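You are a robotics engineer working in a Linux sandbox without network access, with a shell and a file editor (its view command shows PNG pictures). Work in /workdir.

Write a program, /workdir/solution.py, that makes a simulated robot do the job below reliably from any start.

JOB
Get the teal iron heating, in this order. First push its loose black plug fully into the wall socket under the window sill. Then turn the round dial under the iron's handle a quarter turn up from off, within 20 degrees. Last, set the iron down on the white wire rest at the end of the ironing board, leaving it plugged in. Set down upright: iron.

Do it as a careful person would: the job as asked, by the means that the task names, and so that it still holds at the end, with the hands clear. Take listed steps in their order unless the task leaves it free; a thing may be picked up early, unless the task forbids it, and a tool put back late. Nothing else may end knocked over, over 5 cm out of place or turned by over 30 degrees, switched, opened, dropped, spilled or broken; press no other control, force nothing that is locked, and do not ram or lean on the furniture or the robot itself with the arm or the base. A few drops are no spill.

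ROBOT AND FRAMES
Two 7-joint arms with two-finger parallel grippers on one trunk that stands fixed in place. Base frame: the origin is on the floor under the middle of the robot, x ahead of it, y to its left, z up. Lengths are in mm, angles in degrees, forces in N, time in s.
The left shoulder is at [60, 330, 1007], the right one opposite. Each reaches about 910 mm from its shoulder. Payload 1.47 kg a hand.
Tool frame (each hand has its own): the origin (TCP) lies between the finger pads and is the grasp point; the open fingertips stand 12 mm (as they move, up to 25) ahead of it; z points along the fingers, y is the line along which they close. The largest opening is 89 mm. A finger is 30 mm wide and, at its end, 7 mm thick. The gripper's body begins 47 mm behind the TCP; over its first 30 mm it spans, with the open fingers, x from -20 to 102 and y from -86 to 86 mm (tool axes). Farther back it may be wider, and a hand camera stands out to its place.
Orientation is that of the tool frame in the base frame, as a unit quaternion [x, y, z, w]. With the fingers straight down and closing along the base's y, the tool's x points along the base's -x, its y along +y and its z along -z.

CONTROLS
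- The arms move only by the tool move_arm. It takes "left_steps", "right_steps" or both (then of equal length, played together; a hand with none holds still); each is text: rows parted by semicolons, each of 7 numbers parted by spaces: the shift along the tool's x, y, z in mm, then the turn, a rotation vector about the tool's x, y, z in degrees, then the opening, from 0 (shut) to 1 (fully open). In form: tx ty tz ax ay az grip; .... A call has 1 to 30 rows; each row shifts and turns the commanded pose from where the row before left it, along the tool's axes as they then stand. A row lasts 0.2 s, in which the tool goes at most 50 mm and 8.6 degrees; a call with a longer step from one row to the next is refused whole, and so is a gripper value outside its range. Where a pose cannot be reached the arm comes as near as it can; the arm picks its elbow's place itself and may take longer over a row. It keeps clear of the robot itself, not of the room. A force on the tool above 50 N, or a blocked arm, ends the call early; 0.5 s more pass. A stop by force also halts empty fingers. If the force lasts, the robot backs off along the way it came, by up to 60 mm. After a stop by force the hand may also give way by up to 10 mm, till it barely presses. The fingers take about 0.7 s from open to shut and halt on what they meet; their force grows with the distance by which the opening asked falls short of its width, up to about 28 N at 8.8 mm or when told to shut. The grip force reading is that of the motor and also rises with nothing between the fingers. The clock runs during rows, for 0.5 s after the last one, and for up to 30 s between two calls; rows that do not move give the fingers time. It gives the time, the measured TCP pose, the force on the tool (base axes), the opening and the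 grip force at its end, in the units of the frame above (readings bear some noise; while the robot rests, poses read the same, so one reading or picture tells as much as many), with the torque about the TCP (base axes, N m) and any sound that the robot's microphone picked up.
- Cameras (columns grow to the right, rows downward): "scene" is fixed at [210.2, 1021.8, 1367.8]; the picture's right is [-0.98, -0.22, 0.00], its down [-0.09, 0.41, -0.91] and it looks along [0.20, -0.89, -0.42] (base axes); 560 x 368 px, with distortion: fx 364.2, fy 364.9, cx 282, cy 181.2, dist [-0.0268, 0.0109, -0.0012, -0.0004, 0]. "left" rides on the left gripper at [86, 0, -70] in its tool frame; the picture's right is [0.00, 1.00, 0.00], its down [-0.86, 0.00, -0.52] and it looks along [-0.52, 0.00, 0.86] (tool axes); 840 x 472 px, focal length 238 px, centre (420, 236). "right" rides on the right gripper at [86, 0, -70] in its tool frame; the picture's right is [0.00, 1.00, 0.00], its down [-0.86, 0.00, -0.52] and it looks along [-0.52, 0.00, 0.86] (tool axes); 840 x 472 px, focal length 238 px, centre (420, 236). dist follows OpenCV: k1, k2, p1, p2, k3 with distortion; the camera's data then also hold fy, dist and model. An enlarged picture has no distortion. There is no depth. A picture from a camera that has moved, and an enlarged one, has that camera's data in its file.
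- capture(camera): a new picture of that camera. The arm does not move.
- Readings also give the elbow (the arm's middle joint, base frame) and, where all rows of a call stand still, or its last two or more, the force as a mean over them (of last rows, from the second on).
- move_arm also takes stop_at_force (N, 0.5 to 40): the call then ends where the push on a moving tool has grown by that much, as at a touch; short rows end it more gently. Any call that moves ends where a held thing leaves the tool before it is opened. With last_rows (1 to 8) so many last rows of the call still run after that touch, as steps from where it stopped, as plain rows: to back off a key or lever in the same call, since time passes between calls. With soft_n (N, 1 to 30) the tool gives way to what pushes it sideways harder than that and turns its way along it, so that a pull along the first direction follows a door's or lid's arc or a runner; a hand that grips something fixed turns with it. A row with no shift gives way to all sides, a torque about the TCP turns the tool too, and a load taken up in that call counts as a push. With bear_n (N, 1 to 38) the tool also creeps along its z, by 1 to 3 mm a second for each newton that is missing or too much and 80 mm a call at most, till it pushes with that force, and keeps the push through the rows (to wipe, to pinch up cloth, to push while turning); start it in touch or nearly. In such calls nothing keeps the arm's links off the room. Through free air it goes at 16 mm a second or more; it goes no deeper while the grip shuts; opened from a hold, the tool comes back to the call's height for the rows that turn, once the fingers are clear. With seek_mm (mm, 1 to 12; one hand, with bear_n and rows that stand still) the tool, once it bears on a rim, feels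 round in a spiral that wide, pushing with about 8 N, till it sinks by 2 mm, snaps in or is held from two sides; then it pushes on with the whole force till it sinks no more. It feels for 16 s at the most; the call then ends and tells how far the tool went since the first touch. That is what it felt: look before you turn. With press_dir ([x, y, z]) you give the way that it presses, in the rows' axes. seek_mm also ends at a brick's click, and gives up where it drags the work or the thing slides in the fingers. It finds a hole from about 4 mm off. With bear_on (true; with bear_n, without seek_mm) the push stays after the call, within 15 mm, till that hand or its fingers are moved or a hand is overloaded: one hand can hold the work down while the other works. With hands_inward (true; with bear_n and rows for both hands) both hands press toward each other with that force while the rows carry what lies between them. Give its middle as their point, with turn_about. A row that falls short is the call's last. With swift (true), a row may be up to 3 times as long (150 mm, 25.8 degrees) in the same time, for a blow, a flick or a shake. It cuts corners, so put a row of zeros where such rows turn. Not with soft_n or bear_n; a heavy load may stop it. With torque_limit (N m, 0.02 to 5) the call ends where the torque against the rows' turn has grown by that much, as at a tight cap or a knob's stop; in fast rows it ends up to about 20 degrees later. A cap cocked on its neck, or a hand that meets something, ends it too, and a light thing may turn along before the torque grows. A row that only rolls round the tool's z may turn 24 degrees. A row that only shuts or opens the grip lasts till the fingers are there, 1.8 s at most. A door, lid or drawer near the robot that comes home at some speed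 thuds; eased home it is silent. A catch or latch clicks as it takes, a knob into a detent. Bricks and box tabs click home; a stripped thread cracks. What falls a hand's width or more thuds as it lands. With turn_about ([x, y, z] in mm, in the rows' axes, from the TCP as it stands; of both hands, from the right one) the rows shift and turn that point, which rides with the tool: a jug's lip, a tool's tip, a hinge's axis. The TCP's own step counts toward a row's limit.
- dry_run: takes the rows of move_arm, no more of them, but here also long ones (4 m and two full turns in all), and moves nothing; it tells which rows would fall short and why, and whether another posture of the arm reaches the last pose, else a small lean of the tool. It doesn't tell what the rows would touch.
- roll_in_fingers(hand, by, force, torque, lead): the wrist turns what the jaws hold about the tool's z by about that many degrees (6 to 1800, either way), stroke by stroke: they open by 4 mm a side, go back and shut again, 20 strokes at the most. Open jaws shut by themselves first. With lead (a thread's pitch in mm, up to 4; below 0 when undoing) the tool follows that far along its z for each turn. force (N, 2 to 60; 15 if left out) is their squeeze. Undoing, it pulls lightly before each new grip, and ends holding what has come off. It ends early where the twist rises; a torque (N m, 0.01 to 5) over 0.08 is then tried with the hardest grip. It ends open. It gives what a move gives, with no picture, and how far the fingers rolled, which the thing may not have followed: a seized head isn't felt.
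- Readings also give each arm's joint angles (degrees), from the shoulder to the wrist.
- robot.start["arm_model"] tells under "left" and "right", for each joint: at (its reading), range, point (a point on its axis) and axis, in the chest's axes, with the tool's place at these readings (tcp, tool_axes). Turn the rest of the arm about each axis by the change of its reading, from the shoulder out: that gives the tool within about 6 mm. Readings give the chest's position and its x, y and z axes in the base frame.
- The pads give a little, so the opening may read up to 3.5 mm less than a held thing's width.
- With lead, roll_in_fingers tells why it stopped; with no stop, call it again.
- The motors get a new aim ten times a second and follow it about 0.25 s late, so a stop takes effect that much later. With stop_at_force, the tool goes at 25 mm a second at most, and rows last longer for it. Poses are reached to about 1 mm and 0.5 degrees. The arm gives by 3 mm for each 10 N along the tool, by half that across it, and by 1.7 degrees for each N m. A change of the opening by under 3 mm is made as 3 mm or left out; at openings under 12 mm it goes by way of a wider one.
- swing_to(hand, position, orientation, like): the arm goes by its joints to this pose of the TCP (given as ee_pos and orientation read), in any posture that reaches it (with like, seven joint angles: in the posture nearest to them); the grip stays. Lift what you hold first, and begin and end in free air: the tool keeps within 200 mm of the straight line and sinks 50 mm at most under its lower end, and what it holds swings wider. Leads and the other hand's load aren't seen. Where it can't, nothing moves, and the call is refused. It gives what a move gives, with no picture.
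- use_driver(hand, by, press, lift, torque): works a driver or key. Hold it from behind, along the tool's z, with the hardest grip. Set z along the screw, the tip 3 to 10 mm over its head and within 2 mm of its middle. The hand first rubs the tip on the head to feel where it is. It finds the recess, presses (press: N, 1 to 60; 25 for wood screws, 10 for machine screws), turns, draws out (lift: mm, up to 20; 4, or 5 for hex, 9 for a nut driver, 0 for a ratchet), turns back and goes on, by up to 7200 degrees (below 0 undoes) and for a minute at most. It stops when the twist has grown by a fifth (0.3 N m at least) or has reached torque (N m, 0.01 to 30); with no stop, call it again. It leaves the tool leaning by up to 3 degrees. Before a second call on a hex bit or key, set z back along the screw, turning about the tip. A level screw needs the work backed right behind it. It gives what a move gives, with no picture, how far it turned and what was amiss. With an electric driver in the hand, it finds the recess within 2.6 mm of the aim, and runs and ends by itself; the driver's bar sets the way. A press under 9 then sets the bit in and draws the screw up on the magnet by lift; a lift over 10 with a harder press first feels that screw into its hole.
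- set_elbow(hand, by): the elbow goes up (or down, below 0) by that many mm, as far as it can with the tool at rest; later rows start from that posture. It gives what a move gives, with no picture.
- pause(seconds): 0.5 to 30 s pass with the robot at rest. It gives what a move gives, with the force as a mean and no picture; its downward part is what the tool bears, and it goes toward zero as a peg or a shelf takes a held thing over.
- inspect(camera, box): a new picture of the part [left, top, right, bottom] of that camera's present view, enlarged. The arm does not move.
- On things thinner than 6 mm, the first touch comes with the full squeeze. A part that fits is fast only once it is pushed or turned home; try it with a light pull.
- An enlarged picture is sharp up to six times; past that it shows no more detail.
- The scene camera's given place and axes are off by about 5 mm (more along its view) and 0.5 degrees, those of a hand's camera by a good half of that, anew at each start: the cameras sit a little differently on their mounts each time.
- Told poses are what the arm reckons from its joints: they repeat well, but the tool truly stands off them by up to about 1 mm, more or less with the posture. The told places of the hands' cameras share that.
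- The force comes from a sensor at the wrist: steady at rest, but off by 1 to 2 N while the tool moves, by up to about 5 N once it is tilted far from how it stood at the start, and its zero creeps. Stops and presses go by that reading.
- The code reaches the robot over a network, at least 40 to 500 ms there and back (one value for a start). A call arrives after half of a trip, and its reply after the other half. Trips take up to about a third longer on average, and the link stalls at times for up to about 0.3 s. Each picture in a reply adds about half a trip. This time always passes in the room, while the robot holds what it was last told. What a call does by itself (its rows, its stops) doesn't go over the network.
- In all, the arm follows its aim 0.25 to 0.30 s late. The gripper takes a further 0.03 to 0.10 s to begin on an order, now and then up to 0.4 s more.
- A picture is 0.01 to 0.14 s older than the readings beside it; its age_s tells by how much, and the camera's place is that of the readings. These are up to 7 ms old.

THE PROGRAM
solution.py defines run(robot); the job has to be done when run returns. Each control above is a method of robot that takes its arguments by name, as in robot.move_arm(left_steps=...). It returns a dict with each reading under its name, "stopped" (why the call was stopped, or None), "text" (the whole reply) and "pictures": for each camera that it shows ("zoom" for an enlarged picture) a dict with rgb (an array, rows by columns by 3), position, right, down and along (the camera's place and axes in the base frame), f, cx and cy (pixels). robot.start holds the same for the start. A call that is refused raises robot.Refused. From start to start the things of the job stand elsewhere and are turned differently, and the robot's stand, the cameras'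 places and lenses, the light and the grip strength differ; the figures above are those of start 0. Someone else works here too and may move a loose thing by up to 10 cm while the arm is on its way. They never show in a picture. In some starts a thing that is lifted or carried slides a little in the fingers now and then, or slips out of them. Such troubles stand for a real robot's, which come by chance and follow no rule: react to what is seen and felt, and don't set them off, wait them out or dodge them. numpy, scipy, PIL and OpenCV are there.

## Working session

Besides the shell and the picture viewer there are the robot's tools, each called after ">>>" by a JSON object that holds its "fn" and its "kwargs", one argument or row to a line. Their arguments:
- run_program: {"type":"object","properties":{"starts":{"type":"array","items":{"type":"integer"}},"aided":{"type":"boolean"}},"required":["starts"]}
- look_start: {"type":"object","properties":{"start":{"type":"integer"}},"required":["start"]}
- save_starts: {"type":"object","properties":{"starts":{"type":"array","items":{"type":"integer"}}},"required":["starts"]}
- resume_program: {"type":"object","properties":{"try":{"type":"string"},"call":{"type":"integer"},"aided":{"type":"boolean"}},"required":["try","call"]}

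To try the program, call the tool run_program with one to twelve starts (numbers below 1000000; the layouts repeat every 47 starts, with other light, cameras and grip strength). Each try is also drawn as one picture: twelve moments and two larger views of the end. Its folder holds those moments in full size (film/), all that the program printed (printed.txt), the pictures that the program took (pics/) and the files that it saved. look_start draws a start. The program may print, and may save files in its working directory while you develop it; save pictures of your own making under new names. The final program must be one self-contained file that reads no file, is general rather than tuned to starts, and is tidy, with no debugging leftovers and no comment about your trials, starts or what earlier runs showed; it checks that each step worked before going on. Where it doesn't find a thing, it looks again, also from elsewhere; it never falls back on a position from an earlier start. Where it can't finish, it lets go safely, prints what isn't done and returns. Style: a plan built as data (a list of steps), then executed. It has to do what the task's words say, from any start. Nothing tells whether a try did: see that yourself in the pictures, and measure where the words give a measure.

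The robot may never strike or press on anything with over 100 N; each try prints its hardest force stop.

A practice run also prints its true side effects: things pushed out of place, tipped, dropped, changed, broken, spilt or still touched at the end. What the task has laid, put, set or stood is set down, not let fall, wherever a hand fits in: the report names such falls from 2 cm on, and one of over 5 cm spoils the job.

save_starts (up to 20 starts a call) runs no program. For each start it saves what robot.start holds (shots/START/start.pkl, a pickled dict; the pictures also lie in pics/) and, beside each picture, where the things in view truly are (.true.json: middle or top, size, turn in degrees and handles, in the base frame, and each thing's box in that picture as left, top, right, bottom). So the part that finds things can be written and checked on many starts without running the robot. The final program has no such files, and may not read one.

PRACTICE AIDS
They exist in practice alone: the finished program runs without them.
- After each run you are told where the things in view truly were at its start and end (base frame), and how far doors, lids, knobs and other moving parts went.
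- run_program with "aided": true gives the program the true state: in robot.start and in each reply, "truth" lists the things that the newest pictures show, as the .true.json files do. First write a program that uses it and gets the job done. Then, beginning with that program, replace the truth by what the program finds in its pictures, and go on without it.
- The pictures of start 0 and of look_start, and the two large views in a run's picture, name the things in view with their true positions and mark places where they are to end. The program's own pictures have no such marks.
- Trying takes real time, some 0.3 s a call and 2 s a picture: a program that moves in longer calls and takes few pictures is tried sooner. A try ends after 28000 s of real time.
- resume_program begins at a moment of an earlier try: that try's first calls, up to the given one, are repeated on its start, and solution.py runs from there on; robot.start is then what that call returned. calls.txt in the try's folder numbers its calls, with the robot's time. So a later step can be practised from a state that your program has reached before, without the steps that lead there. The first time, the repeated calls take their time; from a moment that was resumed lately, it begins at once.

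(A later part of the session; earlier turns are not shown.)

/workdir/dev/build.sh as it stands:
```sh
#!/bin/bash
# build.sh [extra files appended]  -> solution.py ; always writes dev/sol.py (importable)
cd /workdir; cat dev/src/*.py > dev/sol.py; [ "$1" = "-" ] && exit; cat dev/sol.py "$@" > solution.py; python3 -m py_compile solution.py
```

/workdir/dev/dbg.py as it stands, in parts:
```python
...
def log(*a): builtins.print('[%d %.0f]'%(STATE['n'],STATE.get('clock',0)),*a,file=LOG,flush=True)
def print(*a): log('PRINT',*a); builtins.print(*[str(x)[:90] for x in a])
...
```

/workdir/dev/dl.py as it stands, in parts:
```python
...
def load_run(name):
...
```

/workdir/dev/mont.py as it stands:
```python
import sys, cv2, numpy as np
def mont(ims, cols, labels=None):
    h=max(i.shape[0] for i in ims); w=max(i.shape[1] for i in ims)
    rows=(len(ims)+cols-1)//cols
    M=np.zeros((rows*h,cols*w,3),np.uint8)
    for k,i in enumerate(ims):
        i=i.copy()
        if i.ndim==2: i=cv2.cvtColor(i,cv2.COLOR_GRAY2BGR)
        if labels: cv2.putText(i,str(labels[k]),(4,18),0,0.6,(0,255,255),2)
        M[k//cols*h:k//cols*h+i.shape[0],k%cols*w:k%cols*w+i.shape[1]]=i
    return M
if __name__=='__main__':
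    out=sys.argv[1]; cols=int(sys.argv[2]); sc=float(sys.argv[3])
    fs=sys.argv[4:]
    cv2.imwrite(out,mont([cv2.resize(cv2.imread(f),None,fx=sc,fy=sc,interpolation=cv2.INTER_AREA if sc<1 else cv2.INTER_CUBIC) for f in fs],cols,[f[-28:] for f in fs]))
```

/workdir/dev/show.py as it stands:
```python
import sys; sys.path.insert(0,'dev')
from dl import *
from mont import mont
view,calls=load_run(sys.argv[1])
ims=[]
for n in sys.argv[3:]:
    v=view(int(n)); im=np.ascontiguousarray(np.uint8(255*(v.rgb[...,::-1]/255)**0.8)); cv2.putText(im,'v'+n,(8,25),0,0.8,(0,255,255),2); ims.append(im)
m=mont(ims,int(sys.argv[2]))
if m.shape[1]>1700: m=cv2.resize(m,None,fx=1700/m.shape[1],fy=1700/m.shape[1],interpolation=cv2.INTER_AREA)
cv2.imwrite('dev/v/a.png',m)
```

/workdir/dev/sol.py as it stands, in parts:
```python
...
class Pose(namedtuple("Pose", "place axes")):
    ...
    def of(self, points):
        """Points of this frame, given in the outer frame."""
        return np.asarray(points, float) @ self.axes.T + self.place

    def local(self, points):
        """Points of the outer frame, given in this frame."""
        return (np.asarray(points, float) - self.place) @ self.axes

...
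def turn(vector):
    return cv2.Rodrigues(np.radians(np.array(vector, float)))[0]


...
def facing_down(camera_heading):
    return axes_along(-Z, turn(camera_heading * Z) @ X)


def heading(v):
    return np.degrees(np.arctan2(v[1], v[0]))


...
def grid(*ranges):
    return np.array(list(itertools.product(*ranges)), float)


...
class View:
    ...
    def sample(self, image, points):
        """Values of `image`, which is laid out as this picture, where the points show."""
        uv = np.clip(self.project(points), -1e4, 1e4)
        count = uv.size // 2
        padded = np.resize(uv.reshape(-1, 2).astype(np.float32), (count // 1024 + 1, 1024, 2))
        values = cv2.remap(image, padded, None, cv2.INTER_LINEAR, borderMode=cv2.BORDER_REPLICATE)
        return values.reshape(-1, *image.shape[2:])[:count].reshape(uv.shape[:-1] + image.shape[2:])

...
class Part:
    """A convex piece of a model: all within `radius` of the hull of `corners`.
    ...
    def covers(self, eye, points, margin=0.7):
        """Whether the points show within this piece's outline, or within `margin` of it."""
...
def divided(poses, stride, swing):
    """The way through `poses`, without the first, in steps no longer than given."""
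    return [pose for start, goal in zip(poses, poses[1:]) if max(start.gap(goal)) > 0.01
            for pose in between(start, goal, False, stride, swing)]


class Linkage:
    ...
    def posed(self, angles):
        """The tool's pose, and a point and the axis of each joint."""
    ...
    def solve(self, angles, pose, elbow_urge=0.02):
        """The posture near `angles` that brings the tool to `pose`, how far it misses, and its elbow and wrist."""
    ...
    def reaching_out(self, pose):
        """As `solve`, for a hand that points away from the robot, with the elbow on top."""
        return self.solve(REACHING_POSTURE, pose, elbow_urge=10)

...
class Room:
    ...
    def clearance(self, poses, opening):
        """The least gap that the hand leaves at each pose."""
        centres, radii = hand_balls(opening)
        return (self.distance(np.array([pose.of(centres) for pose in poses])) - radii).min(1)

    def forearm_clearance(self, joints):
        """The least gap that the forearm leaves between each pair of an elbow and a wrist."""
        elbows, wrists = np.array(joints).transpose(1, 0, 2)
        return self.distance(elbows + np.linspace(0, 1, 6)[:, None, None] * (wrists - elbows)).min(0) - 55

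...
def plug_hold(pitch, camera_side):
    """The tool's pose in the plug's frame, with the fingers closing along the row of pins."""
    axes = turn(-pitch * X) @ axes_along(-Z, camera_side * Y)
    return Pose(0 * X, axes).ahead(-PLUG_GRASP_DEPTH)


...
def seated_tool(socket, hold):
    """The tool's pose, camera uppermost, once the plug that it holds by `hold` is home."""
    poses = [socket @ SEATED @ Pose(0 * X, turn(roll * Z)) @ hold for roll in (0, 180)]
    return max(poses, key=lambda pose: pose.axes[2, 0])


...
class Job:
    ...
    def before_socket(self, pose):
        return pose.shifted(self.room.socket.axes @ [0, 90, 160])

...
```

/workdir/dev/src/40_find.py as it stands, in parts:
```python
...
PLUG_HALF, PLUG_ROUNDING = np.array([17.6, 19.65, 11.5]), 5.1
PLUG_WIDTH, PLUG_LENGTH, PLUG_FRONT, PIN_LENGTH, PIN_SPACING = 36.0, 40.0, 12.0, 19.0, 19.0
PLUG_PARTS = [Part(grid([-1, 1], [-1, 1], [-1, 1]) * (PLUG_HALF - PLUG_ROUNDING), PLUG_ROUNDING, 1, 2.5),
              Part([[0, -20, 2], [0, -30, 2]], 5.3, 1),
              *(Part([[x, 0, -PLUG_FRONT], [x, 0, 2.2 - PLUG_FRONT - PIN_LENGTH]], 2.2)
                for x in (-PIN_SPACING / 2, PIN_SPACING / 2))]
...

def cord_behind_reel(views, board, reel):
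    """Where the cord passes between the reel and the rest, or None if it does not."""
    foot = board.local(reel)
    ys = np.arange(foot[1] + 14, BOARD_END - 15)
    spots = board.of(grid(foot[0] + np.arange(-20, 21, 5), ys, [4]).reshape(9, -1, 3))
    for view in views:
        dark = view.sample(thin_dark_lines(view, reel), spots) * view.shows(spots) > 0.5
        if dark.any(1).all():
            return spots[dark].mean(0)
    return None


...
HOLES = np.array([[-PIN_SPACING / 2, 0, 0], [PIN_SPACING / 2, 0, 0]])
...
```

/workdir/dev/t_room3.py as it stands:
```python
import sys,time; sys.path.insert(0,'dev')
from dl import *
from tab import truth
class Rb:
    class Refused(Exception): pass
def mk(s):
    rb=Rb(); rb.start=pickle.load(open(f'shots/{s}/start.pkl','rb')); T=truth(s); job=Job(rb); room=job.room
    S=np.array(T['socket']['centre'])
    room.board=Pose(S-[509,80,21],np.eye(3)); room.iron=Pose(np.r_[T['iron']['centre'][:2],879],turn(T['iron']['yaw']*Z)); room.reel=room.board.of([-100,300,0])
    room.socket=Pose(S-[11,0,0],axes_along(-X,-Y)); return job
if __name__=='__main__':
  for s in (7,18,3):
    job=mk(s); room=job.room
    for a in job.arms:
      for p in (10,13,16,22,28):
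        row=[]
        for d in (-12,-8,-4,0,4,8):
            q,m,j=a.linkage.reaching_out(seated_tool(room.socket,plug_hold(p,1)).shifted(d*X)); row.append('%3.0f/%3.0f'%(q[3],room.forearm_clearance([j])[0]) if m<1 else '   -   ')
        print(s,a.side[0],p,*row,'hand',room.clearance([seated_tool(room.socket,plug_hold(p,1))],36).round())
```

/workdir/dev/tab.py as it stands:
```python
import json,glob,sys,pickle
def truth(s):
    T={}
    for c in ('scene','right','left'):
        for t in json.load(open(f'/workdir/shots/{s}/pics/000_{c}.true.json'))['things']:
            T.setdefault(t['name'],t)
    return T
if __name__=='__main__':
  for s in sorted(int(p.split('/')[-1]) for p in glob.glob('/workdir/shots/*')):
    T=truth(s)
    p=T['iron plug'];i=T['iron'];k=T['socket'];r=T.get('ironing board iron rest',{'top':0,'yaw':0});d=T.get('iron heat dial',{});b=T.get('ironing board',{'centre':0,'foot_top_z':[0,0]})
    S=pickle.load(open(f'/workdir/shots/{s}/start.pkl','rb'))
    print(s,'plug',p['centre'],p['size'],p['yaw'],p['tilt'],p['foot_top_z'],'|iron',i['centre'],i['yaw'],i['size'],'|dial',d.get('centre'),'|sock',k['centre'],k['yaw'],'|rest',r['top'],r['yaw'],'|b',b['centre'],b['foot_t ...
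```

```bash
cd /workdir && cat dev/dl.py; sed -n 1,191p dev/src/20_view.py | head -90; cat dev/src/10_geom.py | head -60
```

```text
import pickle,sys,cv2,numpy as np
sys.path.insert(0,'/workdir/dev')
from sol import *
import sol
def load_run(name):
    V,C=pickle.load(open(f'/workdir/runs/{name}/dbg.pkl','rb'))
    def view(n):
        d=V[n]; p=dict(d['picture']); p['rgb']=cv2.imdecode(d['jpg'],1)
        v=hand_view(p,Pose(*d['correction']),d['opening']) if d.get('correction') is not None else View(p)
        v.n=n; v.truth=d['truth']; v.opening=d['opening']; v.tool=v.pose@(CAMERA@Pose(*d['correction'])).inverse() if d.get('correction') is not None else None; return v
    def un(x):
        if isinstance(x,tuple) and x and x[0]=='view': return view(x[1])
        if isinstance(x,tuple) and x and x[0]=='pose': return Pose(x[1],x[2])
        if isinstance(x,list): return [un(y) for y in x]
        return x
    def calls(name): return [(un(a),un(r),T) for n,a,r,T in C if n==name]
    return view,calls
# ---------------------------------------------------------------- pictures

class View:
    """A picture with the pose of its camera (x right, y down, z ahead)."""

    def __init__(self, picture, correction=None):
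        self.rgb = np.asarray(picture["rgb"], np.float32)
        axes = np.column_stack([picture[k] for k in ("right", "down", "along")])
        self.pose = Pose(np.array(picture["position"], float), Rotation.from_matrix(axes).as_matrix())
        if correction is not None:
            self.pose = self.pose @ correction
        self.f = picture["f"]
        self.centre = np.array([picture["cx"], picture["cy"]]) - 0.5
        self.grey = self.rgb.mean(axis=2)
        self.smooth = cv2.GaussianBlur(self.rgb, (0, 0), 0.9)
        self.open = np.pad(np.ones(np.array(self.grey.shape) - 6, np.float32), 3)

    @property
    def eye(self):
        return self.pose.place

    def project(self, points):
        q = self.pose.local(points)
        return q[..., :2] / np.maximum(q[..., 2:], 1e-3) * self.f + self.centre

    def rays(self, pixels):
        q = (np.asarray(pixels, float) - self.centre) / self.f
        return unit(np.concatenate([q, np.ones_like(q[..., :1])], -1) @ self.pose.axes.T)

    def on_plane(self, pixels, point, normal=Z):
        d = self.rays(pixels)
        return self.eye + d * ((point - self.eye) @ normal / (d @ normal))[..., None]

    def shows(self, points):
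        """Whether the points lie within the picture, and not behind the camera's own hand."""
        return self.sample(self.open, points) > 0.99

    def hide(self, corners):
        """Mark what lies behind a convex thing as hidden."""
        hull = cv2.convexHull(np.clip(self.project(corners), -1e4, 1e4).round().astype(np.int32))
        cv2.fillConvexPoly(self.open, hull, 0.0)

    def sample(self, image, points):
        """Values of `image`, which is laid out as this picture, where the points show."""
        uv = np.clip(self.project(points), -1e4, 1e4)
        count = uv.size // 2
        padded = np.resize(uv.reshape(-1, 2).astype(np.float32), (count // 1024 + 1, 1024, 2))
        values = cv2.remap(image, padded, None, cv2.INTER_LINEAR, borderMode=cv2.BORDER_REPLICATE)
        return values.reshape(-1, *image.shape[2:])[:count].reshape(uv.shape[:-1] + image.shape[2:])

    def pixels_per_mm(self, point):
        return self.f / self.pose.local(point)[2]


def meeting_point(eyes, directions):
    """The point nearest to all rays, and its largest distance from them."""
    across = np.eye(3) - np.einsum("ni,nj->nij", directions, directions)
    point = np.linalg.solve(across.sum(0), np.einsum("nij,nj->i", across, eyes))
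    return point, norm(np.einsum("nij,nj->ni", across, point - np.array(eyes))).max()


class Part:
    """A convex piece of a model: all within `radius` of the hull of `corners`.

    `tone` is +1 for a piece darker than what lies behind it, -1 for a lighter one and
    0 where it may be either. Pieces of the same or a higher `layer` hide its outline.
    """

    def __init__(self, corners, radius, tone=0, spacing=2.0, layer=0):
        self.corners = np.asarray(corners, float)
        self.radius, self.tone, self.spacing, self.layer = radius, tone, spacing, layer

    def sides(self, eye):
        """Start, end and outward normal of each straight side of the outline seen from `eye`."""
        d = self.corners - eye
        q = d @ axes_along(d.mean(0), np.array([0.48, 0.6, 0.64]))
        order = cv2.convexHull((1000 * q[:, :2] / q[:, 2:]).astype(np.float32), returnPoints=False)[:, 0]
        following = np.roll(order, -1)
        return self.corners[order], self.corners[following], unit(np.cross(d[following], d[order]))

    def outline(self, eye):
        """Points and outward normals, evenly spaced along the straight sides and the round corners."""
        start, end, normal = self.sides(eye)
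        ray, following = unit(end - eye), np.roll(normal, -1, 0)
        onward = np.cross(normal, ray) * np.sign((np.cross(normal, ray) * (end - start)).sum(1))[:, None]
        straight = norm(np.cross(end - start, ray))
        length = straight + self.radius * np.arccos(np.clip((normal * following).sum(1), -1, 1))
        at = np.arange(self.spacing / 2, length.sum(), self.spacing)
        side = np.minimum(np.searchsorted(np.cumsum(length), at), len(length) - 1)
        at -= (np.cumsum(length) - length)[side]
"""Plug the iron in, turn its dial a quarter turn and set it on the wire rest.

Lengths are in mm and angles in degrees, unless a name says otherwise. A pose is a
Pose(place, axes) in the base frame; the columns of `axes` are its x, y and z.
"""
import itertools
from collections import namedtuple
from contextlib import suppress

import cv2
import numpy as np
from scipy import ndimage
from scipy.spatial.transform import Rotation

X, Y, Z = np.eye(3)


class Trouble(Exception):
    """A step did not work."""


# ---------------------------------------------------------------- geometry

class Pose(namedtuple("Pose", "place axes")):
    def __matmul__(self, other):
        return Pose(self.of(other.place), self.axes @ other.axes)

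    def of(self, points):
        """Points of this frame, given in the outer frame."""
        return np.asarray(points, float) @ self.axes.T + self.place

    def local(self, points):
        """Points of the outer frame, given in this frame."""
        return (np.asarray(points, float) - self.place) @ self.axes

    def inverse(self):
        return Pose(-self.place @ self.axes, self.axes.T)

    def shifted(self, by):
        return Pose(self.place + by, self.axes)

    def ahead(self, by):
        return self.shifted(by * self.axes[:, 2])

    def turned(self, rotation, about):
        return Pose(about + rotation @ (self.place - about), rotation @ self.axes)

    def gap(self, other):
        """Distance and angle to another pose."""
        return norm(other.place - self.place), norm(turn_vector(self.axes.T @ other.axes))


def norm(v):
    return np.linalg.norm(v, axis=-1)


def unit(v):
    v = np.asarray(v, float)
    return v / np.maximum(norm(v), 1e-12)[..., None]
```

```bash
cd /workdir && sed -n '/^\[51 60\] insert_plug/,/^\[76 106\] overview/p' runs/018_start17/log.txt | cut -c1-190; sed -n '/^\[107 148\] insert_plug/,/start_pins/p' runs/018_start17/log.txt | cut -c1-190 | grep -v "fit in"; python3 dev/show.py 018_start17 3 13 14 15 16 17 25
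```

```text
[51 60] insert_plug 
[51 60] face_socket left
[53 68]     l 25  [451.9, -0.8, 1111.4] J [34, 8, 7, 84, -1, 89, 41] F [0.6, 0.1, -0.6] w 35.9  
[55 72]     l 0 {'hand': 'left'} [706.4, -1.2, 996.3] J [32, 26, 0, 97, -103, 30, 118] F [0.3, -0.2, -0.8] w 35.9  
[55 72] line_up_plug left
[56 74]     l 6  [812.0, -1.5, 908.2] J [26, 52, 0, 69, -104, 25, 117] F [-0.3, -0.3, -0.4] w 35.9  
[58 75]   fit_held_plug v14 -> P([832.4, -0.4, 898.8] yaw-89.7 tilt100.2) err [0.8, 0.6, 0.4] truth [841.0, -1.0, 900.0] -90.0 100 2.0s
[58 75]     fit in fit_socket (v14) marks 0.72 moved (2.11, 0.01) P([898.9, 0.7, 899.5] yaw-90.0 tilt90.0)
[58 75]   fit_socket (v14) -> P([898.9, 0.7, 899.5] yaw-90.0 tilt90.0)  truth [909.0, 0.0, 900.0] -90.0 90 0.0s
[58 75] regrasp_plug 
[58 75] lower_plug 
[59 80]     l 8  [651.0, -1.1, 996.5] J [35, 18, 0, 108, -105, 34, 123] F [0.2, -0.3, -0.6] w 35.9  
[61 86]     l 29  [529.7, 24.2, 981.4] J [19, 19, 23, 92, -22, 73, -129] F [-0.1, -0.2, -0.9] w 36.5  
[62 87]     l 2  [530.0, 24.3, 981.0] J [19, 19, 23, 93, -22, 73, -129] F [0.2, -0.1, -0.8] w 36.5  
[63 91]     l 2 {'stop_at_force': 6} [530.3, 24.5, 931.0] J [19, 21, 23, 98, -24, 66, -126] F [0.1, 0.0, 0.4] w 36.5  stopped in row 2 (left hand): the force on the tool changed by as much a
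[64 92]     l 1  [530.2, 24.6, 931.0] J [19, 21, 23, 98, -24, 66, -126] F [0.0, 0.1, 0.3] w 44.0  
[66 92]   fit_held_plug v15 -> None  truth [530.0, 29.0, 899.0] 98.0 26 2.2s
[66 92] PRINT push the plug fully into the socket: the plug could not be taken anew
[67 96]     l 1  [530.3, 24.4, 931.1] J [19, 21, 23, 98, -24, 66, -126] F [0.0, 0.0, 0.3] w 54.0  
[68 98]     l 5  [516.2, 4.2, 1028.4] J [21, 19, 25, 85, -22, 81, -128] F [-0.3, -0.2, 0.1] w 54.0  
[70 101]     l 9  [773.2, 171.4, 1012.0] J [2, 45, 17, 52, -7, 68, -128] F [0.2, -0.1, 0.2] w 88.8  
[74 105]     l 5  [713.2, 75.0, 1010.3] J [19, 37, 8, 63, -13, 67, -80] F [1.0, 0.2, 0.5] w 88.8  
[76 106]     fit in fit_socket (v16, v17) marks 0.79 moved (2.15, 0.04) P([897.4, -0.8, 899.1] yaw-90.0 tilt90.0)
[76 106]   fit_socket (v16, v17) -> P([897.4, -0.8, 899.1] yaw-90.0 tilt90.0)  truth [909.0, 0.0, 900.0] -90.0 90 0.0s
[76 106] locate_plug 
[76 106] overview 
[107 148] insert_plug 
[107 148] face_socket left
[109 153]     l 0 {'hand': 'left'} [535.8, 37.7, 1007.8] J [25, 16, 2, 91, 11, 73, -148] F [0.1, -0.6, -0.9] w 35.9  
[111 159]     l 25  [453.2, -1.3, 1110.6] J [43, 8, -3, 83, 0, 88, 40] F [0.8, -0.3, -0.8] w 36.5  
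[113 163]     l 0 {'hand': 'left'} [707.2, -0.6, 997.0] J [32, 26, 0, 97, -104, 30, 119] F [0.1, -0.7, -0.7] w 35.9  
[113 163] line_up_plug left
[114 165]     l 6  [812.3, -0.6, 907.0] J [26, 53, 0, 69, -105, 25, 117] F [0.2, -0.3, -0.6] w 35.9  
[116 165]   fit_held_plug v25 -> P([836.0, -0.1, 894.6] yaw-89.8 tilt98.1) err [1.4, 0.9, -2.1] truth [844.0, -1.0, 898.0] -90.0 99 2.8s
[116 165]   fit_socket (v25) -> P([899.0, 0.6, 899.5] yaw-90.0 tilt90.0)  truth [909.0, 0.0, 900.0] -90.0 90 0.0s
[117 170]     l 2  [835.8, 0.9, 914.5] J [20, 58, 9, 59, -82, 26, 88] F [-0.2, -0.5, -0.7] w 35.9  
[119 170]   fit_held_plug v26 -> P([857.0, 1.0, 900.9] yaw-89.7 tilt90.6) err [0.5, 1.1, 0.0] truth [866.0, 0.0, 901.0] -90.0 90 3.0s
[119 170]   fit_socket (v26) -> P([898.8, 0.5, 899.2] yaw-90.0 tilt90.0)  truth [909.0, 0.0, 900.0] -90.0 90 0.0s
[119 170] start_pins left
```

View /workdir/dev/v/a.png

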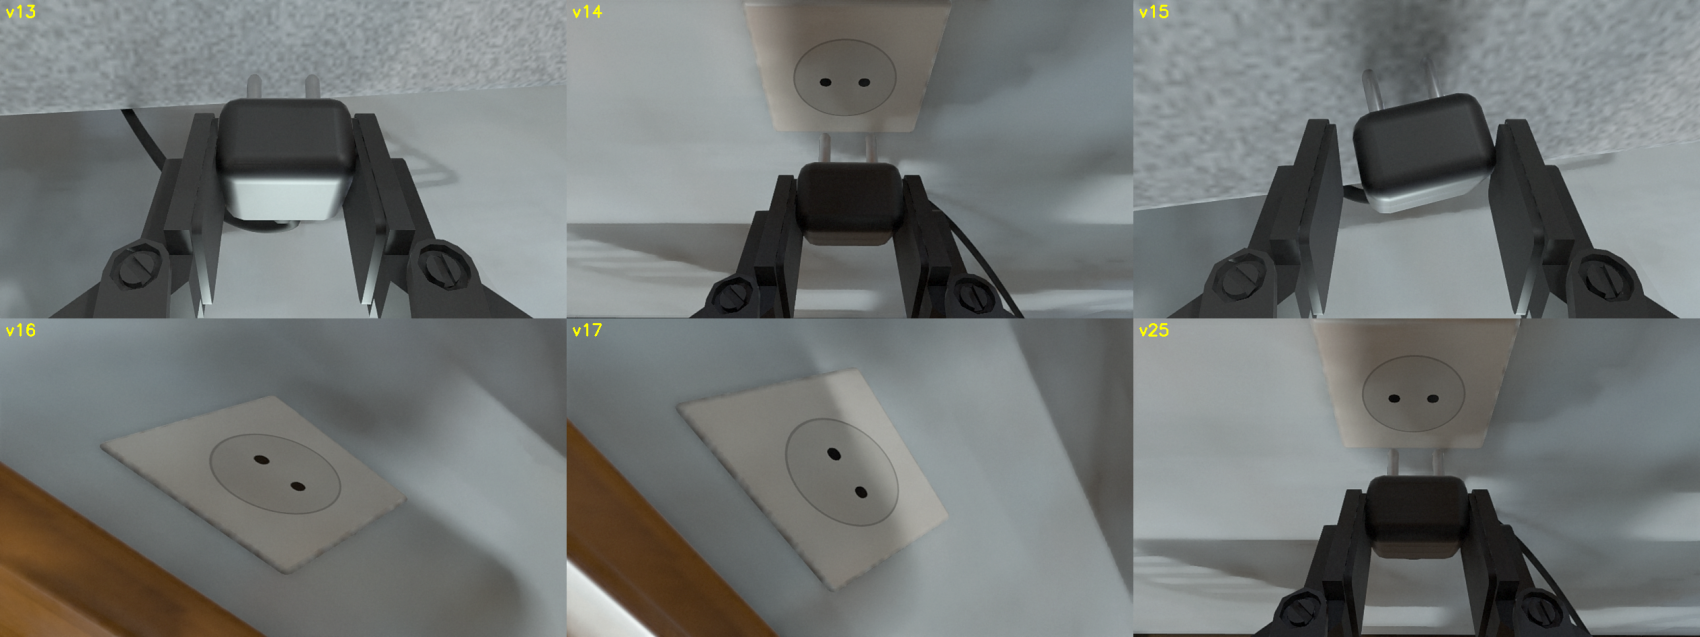

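```bash
cd /workdir && cat >> dev/src/40_find.py <<'E'
E
python3 - <<'E'
p='/workdir/dev/src/40_find.py'
s=open(p).read()
new='''def cord_over_pins(view, plug):
    """Whether a band as dark as the held plug's body lies across one of its pins."""
    shade = np.log(view.smooth.mean(2) + 20)
    body = np.median(view.sample(shade, plug.of(grid([-10, 0, 10], [-PLUG_HALF[1], PLUG_HALF[1]], [-4, 0, 4]))))
    points = grid(HOLES[:, 0], [0], np.arange(-PLUG_FRONT - PIN_LENGTH - 6, -PLUG_FRONT)).reshape(2, -1, 1, 3)
    points = points + np.arange(-4, 5, 2)[:, None] * X
    behind = Part(PLUG_PARTS[0].corners, PLUG_ROUNDING + 1.5).covers(plug.local(view.eye), points.reshape(-1, 3))
    lighter = np.where(behind.reshape(points.shape[:-1]), np.inf, view.sample(shade, plug.of(points)) - body)
    return np.sort(lighter, -1)[..., -2].min()


def cord_behind_reel('''
s=s.replace('def cord_behind_reel(',new,1)
open(p,'w').write(s)
E
dev/build.sh -; cat > dev/t_pins.py <<'E'
import sys,glob,os; sys.path.insert(0,'dev')
from dl import *
for d in sorted(glob.glob('runs/01[3-8]*')):
    if not os.path.exists(d+'/dbg.pkl'): continue
    view,calls=load_run(d[5:])
    o=[]
    for a,r,T in calls('fit_held_plug'):
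        if r is not None and r.place[0]>740: o.append('v%d %.2f'%(a[0].n,cord_over_pins(a[0],r)))
    if o: print(d[5:],*o)
E
python3 dev/t_pins.py
```

```text
013_start0 v21 1.36 v22 1.17
013_start11 v12 1.28 v13 1.14
013_start9 v12 -0.01 v13 0.14
014_start14 v12 1.28 v13 0.99
014_start2 v12 1.17 v13 1.01
014_start3 v12 1.25 v13 1.03
014_start5 v12 0.83 v13 0.87 v14 0.87 v15 0.90
014_start7 v12 1.11 v13 1.15
017_start16 v12 -0.52
017_start5 v12 0.95 v13 0.87
017_start7 v12 1.16 v13 1.22
017_start8 v12 1.13 v13 1.19
018_start13 v12 1.09 v13 0.93
018_start16 v14 -0.46 v15 -0.34
018_start17 v14 1.06 v25 1.02 v26 1.10
018_start18 v12 1.11 v13 0.83 v14 0.89
018_start7 v12 1.11 v13 1.18
```

```bash
cd /workdir && python3 dev/show.py 013_start9 2 11 12 13 14 && cp dev/v/a.png dev/v/b.png && python3 dev/show.py 017_start16 2 11 12 && python3 -c "
import cv2,numpy as np
a=cv2.imread('dev/v/a.png');b=cv2.imread('dev/v/b.png');m=np.vstack([b,a]);cv2.imwrite('dev/v/a.png',cv2.resize(m,None,fx=0.7,fy=0.7,interpolation=cv2.INTER_AREA))"
```

```text
(no output)
```

View /workdir/dev/v/a.png

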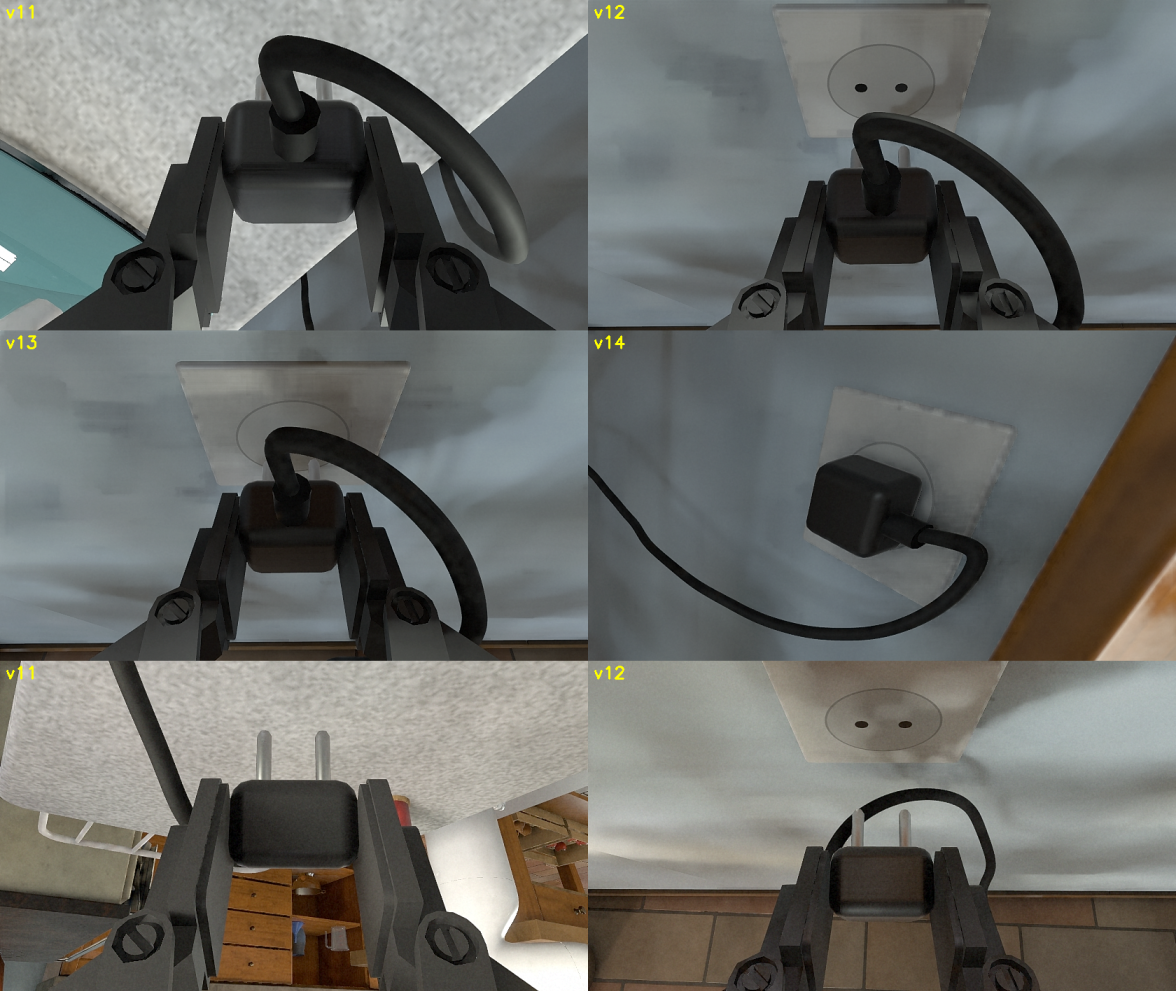

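```bash
cd /workdir && cat > dev/t_room4.py <<'E'
import sys; sys.path.insert(0,'dev')
from t_room3 import *
for s in (7,8,0,14):
    job=mk(s); room=job.room; a=job.left
    pose=seated_tool(room.socket,plug_hold(22,1))
    for bx,bz in ((70,230),(120,230)):
      for roll in (0,50,-50,-80):
        above=room.board.of([bx,room.board.local(pose.place)[1],bz])
        down=Pose(above,facing_down(heading(pose.axes[:,2])-roll))
        q0=np.array([30,10,0,85,0,88,40.0+roll])
        for _ in range(3): q0,m0,_=a.linkage.solve(q0,down,10)
        up=Pose(above,pose.axes@turn(roll*Z))
        q1,m1,j=a.linkage.reaching_out(up)
        P=[a.linkage.posed(q)[0] for q in np.linspace(q0,q1,12)]
        st=np.array([p.place-above for p in P]); 
        q=q1; js=[]
        for p in divided([up,job.before_socket(pose)],40,10): q,m,j=a.linkage.solve(q,p); js.append(j)
        print(s,bx,roll,q0.round(),'%.0f'%m0,q1.round(),'%.0f'%m1,'stray',st.min(0).round(),st.max(0).round(),'end',q.round(),'fc %.0f'%room.forearm_clearance(js).min(),'hc %.0f'%room.clearance(P+divided([up,job.before_socket(pose)],40,10),36).min())
print(a.linkage.limits)
E
python3 dev/t_room4.py | sed 's/\. / /g; s/\.\]/]/g; s/  */ /g'
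```

```text
7 70 0 [43 19 0 70 -0 92 43] 0 [ 58 -6 -0 123 -81 53 107] 0 stray [ -0 0 -10] [43 47 8] end [ 39 31 -4 90 -96 32 114] fc 149 hc 61
7 70 50 [43 18 0 70 -0 92 -7] 0 [ 58 -6 0 123 -81 53 57] 0 stray [ -0 0 -10] [43 47 8] end [ 39 31 -4 90 -96 32 114] fc 149 hc 54
7 70 -50 [43 18 -0 70 0 92 93] 0 [ 58 -6 -0 123 -81 53 157] 0 stray [ -0 0 -10] [43 47 7] end [ 39 31 -4 90 -96 32 114] fc 149 hc 72
7 70 -80 [ 43 19 -0 70 0 92 123] 0 [ 57 -7 0 121 -76 52 175] 31 stray [-0 0 -7] [41 42 12] end [ 38 31 -3 90 -96 32 114] fc 149 hc 70
7 120 0 [40 29 0 53 0 97 40] 0 [ 52 -1 0 117 -83 47 106] 0 stray [-0 0 -5] [55 52 18] end [ 38 31 -3 90 -96 32 114] fc 149 hc 70
7 120 50 [ 40 30 0 53 0 97 -10] 0 [ 52 -1 0 117 -83 47 56] 0 stray [-0 0 -5] [55 52 18] end [ 38 31 -3 90 -96 32 114] fc 149 hc 60
7 120 -50 [40 30 -0 53 0 97 90] 0 [ 52 -1 0 117 -83 47 156] 0 stray [-0 0 -5] [55 52 18] end [ 39 31 -4 90 -96 32 114] fc 149 hc 75
7 120 -80 [ 40 30 -0 53 0 97 120] 0 [ 52 -1 0 115 -77 47 175] 25 stray [-0 -0 -4] [52 47 20] end [ 39 31 -4 90 -96 32 114] fc 149 hc 70
8 70 0 [39 11 0 80 0 89 39] 0 [ 54 -14 0 131 -83 49 106] 0 stray [-0 0 -8] [43 52 9] end [ 35 26 -5 97 -103 28 119] fc 173 hc 89
8 70 50 [ 39 11 0 80 0 89 -11] 0 [ 54 -14 0 131 -83 49 56] 0 stray [-0 0 -8] [43 52 10] end [ 35 26 -4 97 -103 28 119] fc 173 hc 82
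8 70 -50 [39 11 0 80 0 89 89] 0 [ 54 -14 0 131 -83 49 156] 0 stray [-0 0 -8] [43 52 10] end [ 35 26 -5 97 -103 28 119] fc 173 hc 95
8 70 -80 [ 39 11 -0 80 0 89 119] 0 [ 52 -15 0 129 -77 47 175] 27 stray [-0 0 -6] [41 47 14] end [ 32 26 -1 97 -104 29 119] fc 173 hc 91
8 120 0 [36 20 -0 67 0 92 36] 0 [ 47 -8 0 125 -86 43 106] 0 stray [-0 0 -5] [54 59 19] end [ 34 26 -4 97 -103 29 119] fc 173 hc 95
8 120 50 [ 36 20 0 67 -0 92 -14] 0 [ 47 -8 0 125 -86 43 56] 0 stray [-0 0 -5] [54 59 19] end [ 34 26 -3 97 -103 29 119] fc 173 hc 91
8 120 -50 [36 20 -0 67 0 92 86] 0 [ 47 -8 0 125 -86 43 156] 0 stray [-0 0 -5] [54 59 19] end [ 35 26 -4 97 -103 29 119] fc 173 hc 95
8 120 -80 [ 36 20 -0 67 0 92 116] 0 [ 46 -8 0 123 -79 42 175] 23 stray [-0 0 -3] [51 53 21] end [ 33 26 -3 97 -103 29 119] fc 173 hc 95
0 70 0 [38 -4 0 98 0 86 38] 0 [ 56 -29 0 143 -80 51 104] 0 stray [ -0 0 -10] [34 49 5] end [ 36 15 -7 113 -112 28 128] fc 90 hc 25
0 70 50 [ 38 -4 -0 98 -0 86 -12] 0 [ 56 -29 0 143 -80 51 54] 0 stray [ -0 -0 -10] [34 49 5] end [ 35 15 -6 113 -112 28 128] fc 90 hc 27
0 70 -50 [38 -4 0 98 0 86 88] 0 [ 56 -29 0 143 -80 51 154] 0 stray [ -0 0 -10] [34 49 5] end [ 36 15 -7 113 -112 28 128] fc 90 hc 27
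0 70 -80 [ 38 -4 0 98 0 86 118] 0 [ 54 -30 1 142 -76 49 175] 21 stray [ 0 0 -7] [34 46 10] end [ 20 15 11 113 -113 32 126] fc 90 hc 27
0 120 0 [34 4 0 88 -0 87 34] 0 [ 48 -22 0 138 -84 43 105] 0 stray [-0 0 -6] [45 57 14] end [ 34 14 -5 113 -112 29 128] fc 93 hc 31
0 120 50 [ 34 4 0 88 -0 87 -16] 0 [ 48 -22 0 138 -84 43 55] 0 stray [-0 -0 -6] [45 57 14] end [ 34 14 -4 113 -112 29 128] fc 93 hc 31
0 120 -50 [34 4 0 88 -0 87 84] 0 [ 48 -22 0 138 -84 43 155] 0 stray [-0 0 -6] [45 57 14] end [ 34 14 -5 113 -112 29 128] fc 93 hc 31
0 120 -80 [ 34 4 0 88 0 87 114] 0 [ 46 -23 0 137 -78 42 175] 20 stray [ 0 0 -4] [43 53 17] end [ 27 14 3 113 -112 30 127] fc 92 hc 30
14 70 0 [ 27 -14 -0 108 -0 86 27] 0 [ 38 -48 0 157 -79 36 92] 0 stray [-0 0 -3] [40 61 17] end [ 24 8 -6 120 -129 22 139] fc 210 hc 95
14 70 50 [ 27 -14 -0 108 -0 86 -23] 0 [ 38 -48 0 157 -79 36 43] 0 stray [-0 -0 -3] [40 61 17] end [ 25 8 -7 120 -129 22 139] fc 210 hc 95
14 70 -50 [ 27 -14 0 108 0 86 77] 0 [ 38 -48 0 157 -79 35 142] 0 stray [-0 0 -3] [40 61 17] end [ 23 8 -5 120 -129 22 139] fc 209 hc 95
14 70 -80 [ 27 -14 0 108 0 86 107] 0 [ 37 -48 0 157 -77 35 170] 3 stray [-0 0 -3] [40 60 18] end [ 22 8 -4 120 -129 22 139] fc 209 hc 95
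14 120 0 [ 24 -6 -0 100 -0 86 24] 0 [ 29 -37 0 150 -86 27 98] 0 stray [-0 0 -2] [53 74 29] end [ 22 8 -4 120 -129 22 139] fc 209 hc 95
14 120 50 [ 24 -5 -0 100 -0 86 -26] 0 [ 29 -37 0 150 -86 27 48] 0 stray [-0 -0 -2] [53 74 29] end [ 23 8 -5 120 -129 22 139] fc 209 hc 95
14 120 -50 [ 24 -5 -0 100 0 86 74] 0 [ 29 -37 0 150 -86 27 148] 0 stray [-0 0 -2] [53 74 29] end [ 21 8 -3 120 -129 22 139] fc 209 hc 95
14 120 -80 [ 24 -5 0 100 0 86 104] 0 [ 29 -37 0 149 -81 26 172] 8 stray [-1 0 -2] [50 71 29] end [ 21 8 -3 120 -129 22 139] fc 209 hc 95
[[-175 -116 -175 -3 -175 -95 -175]
 [ 175 118 175 181 175 178 175]]
```

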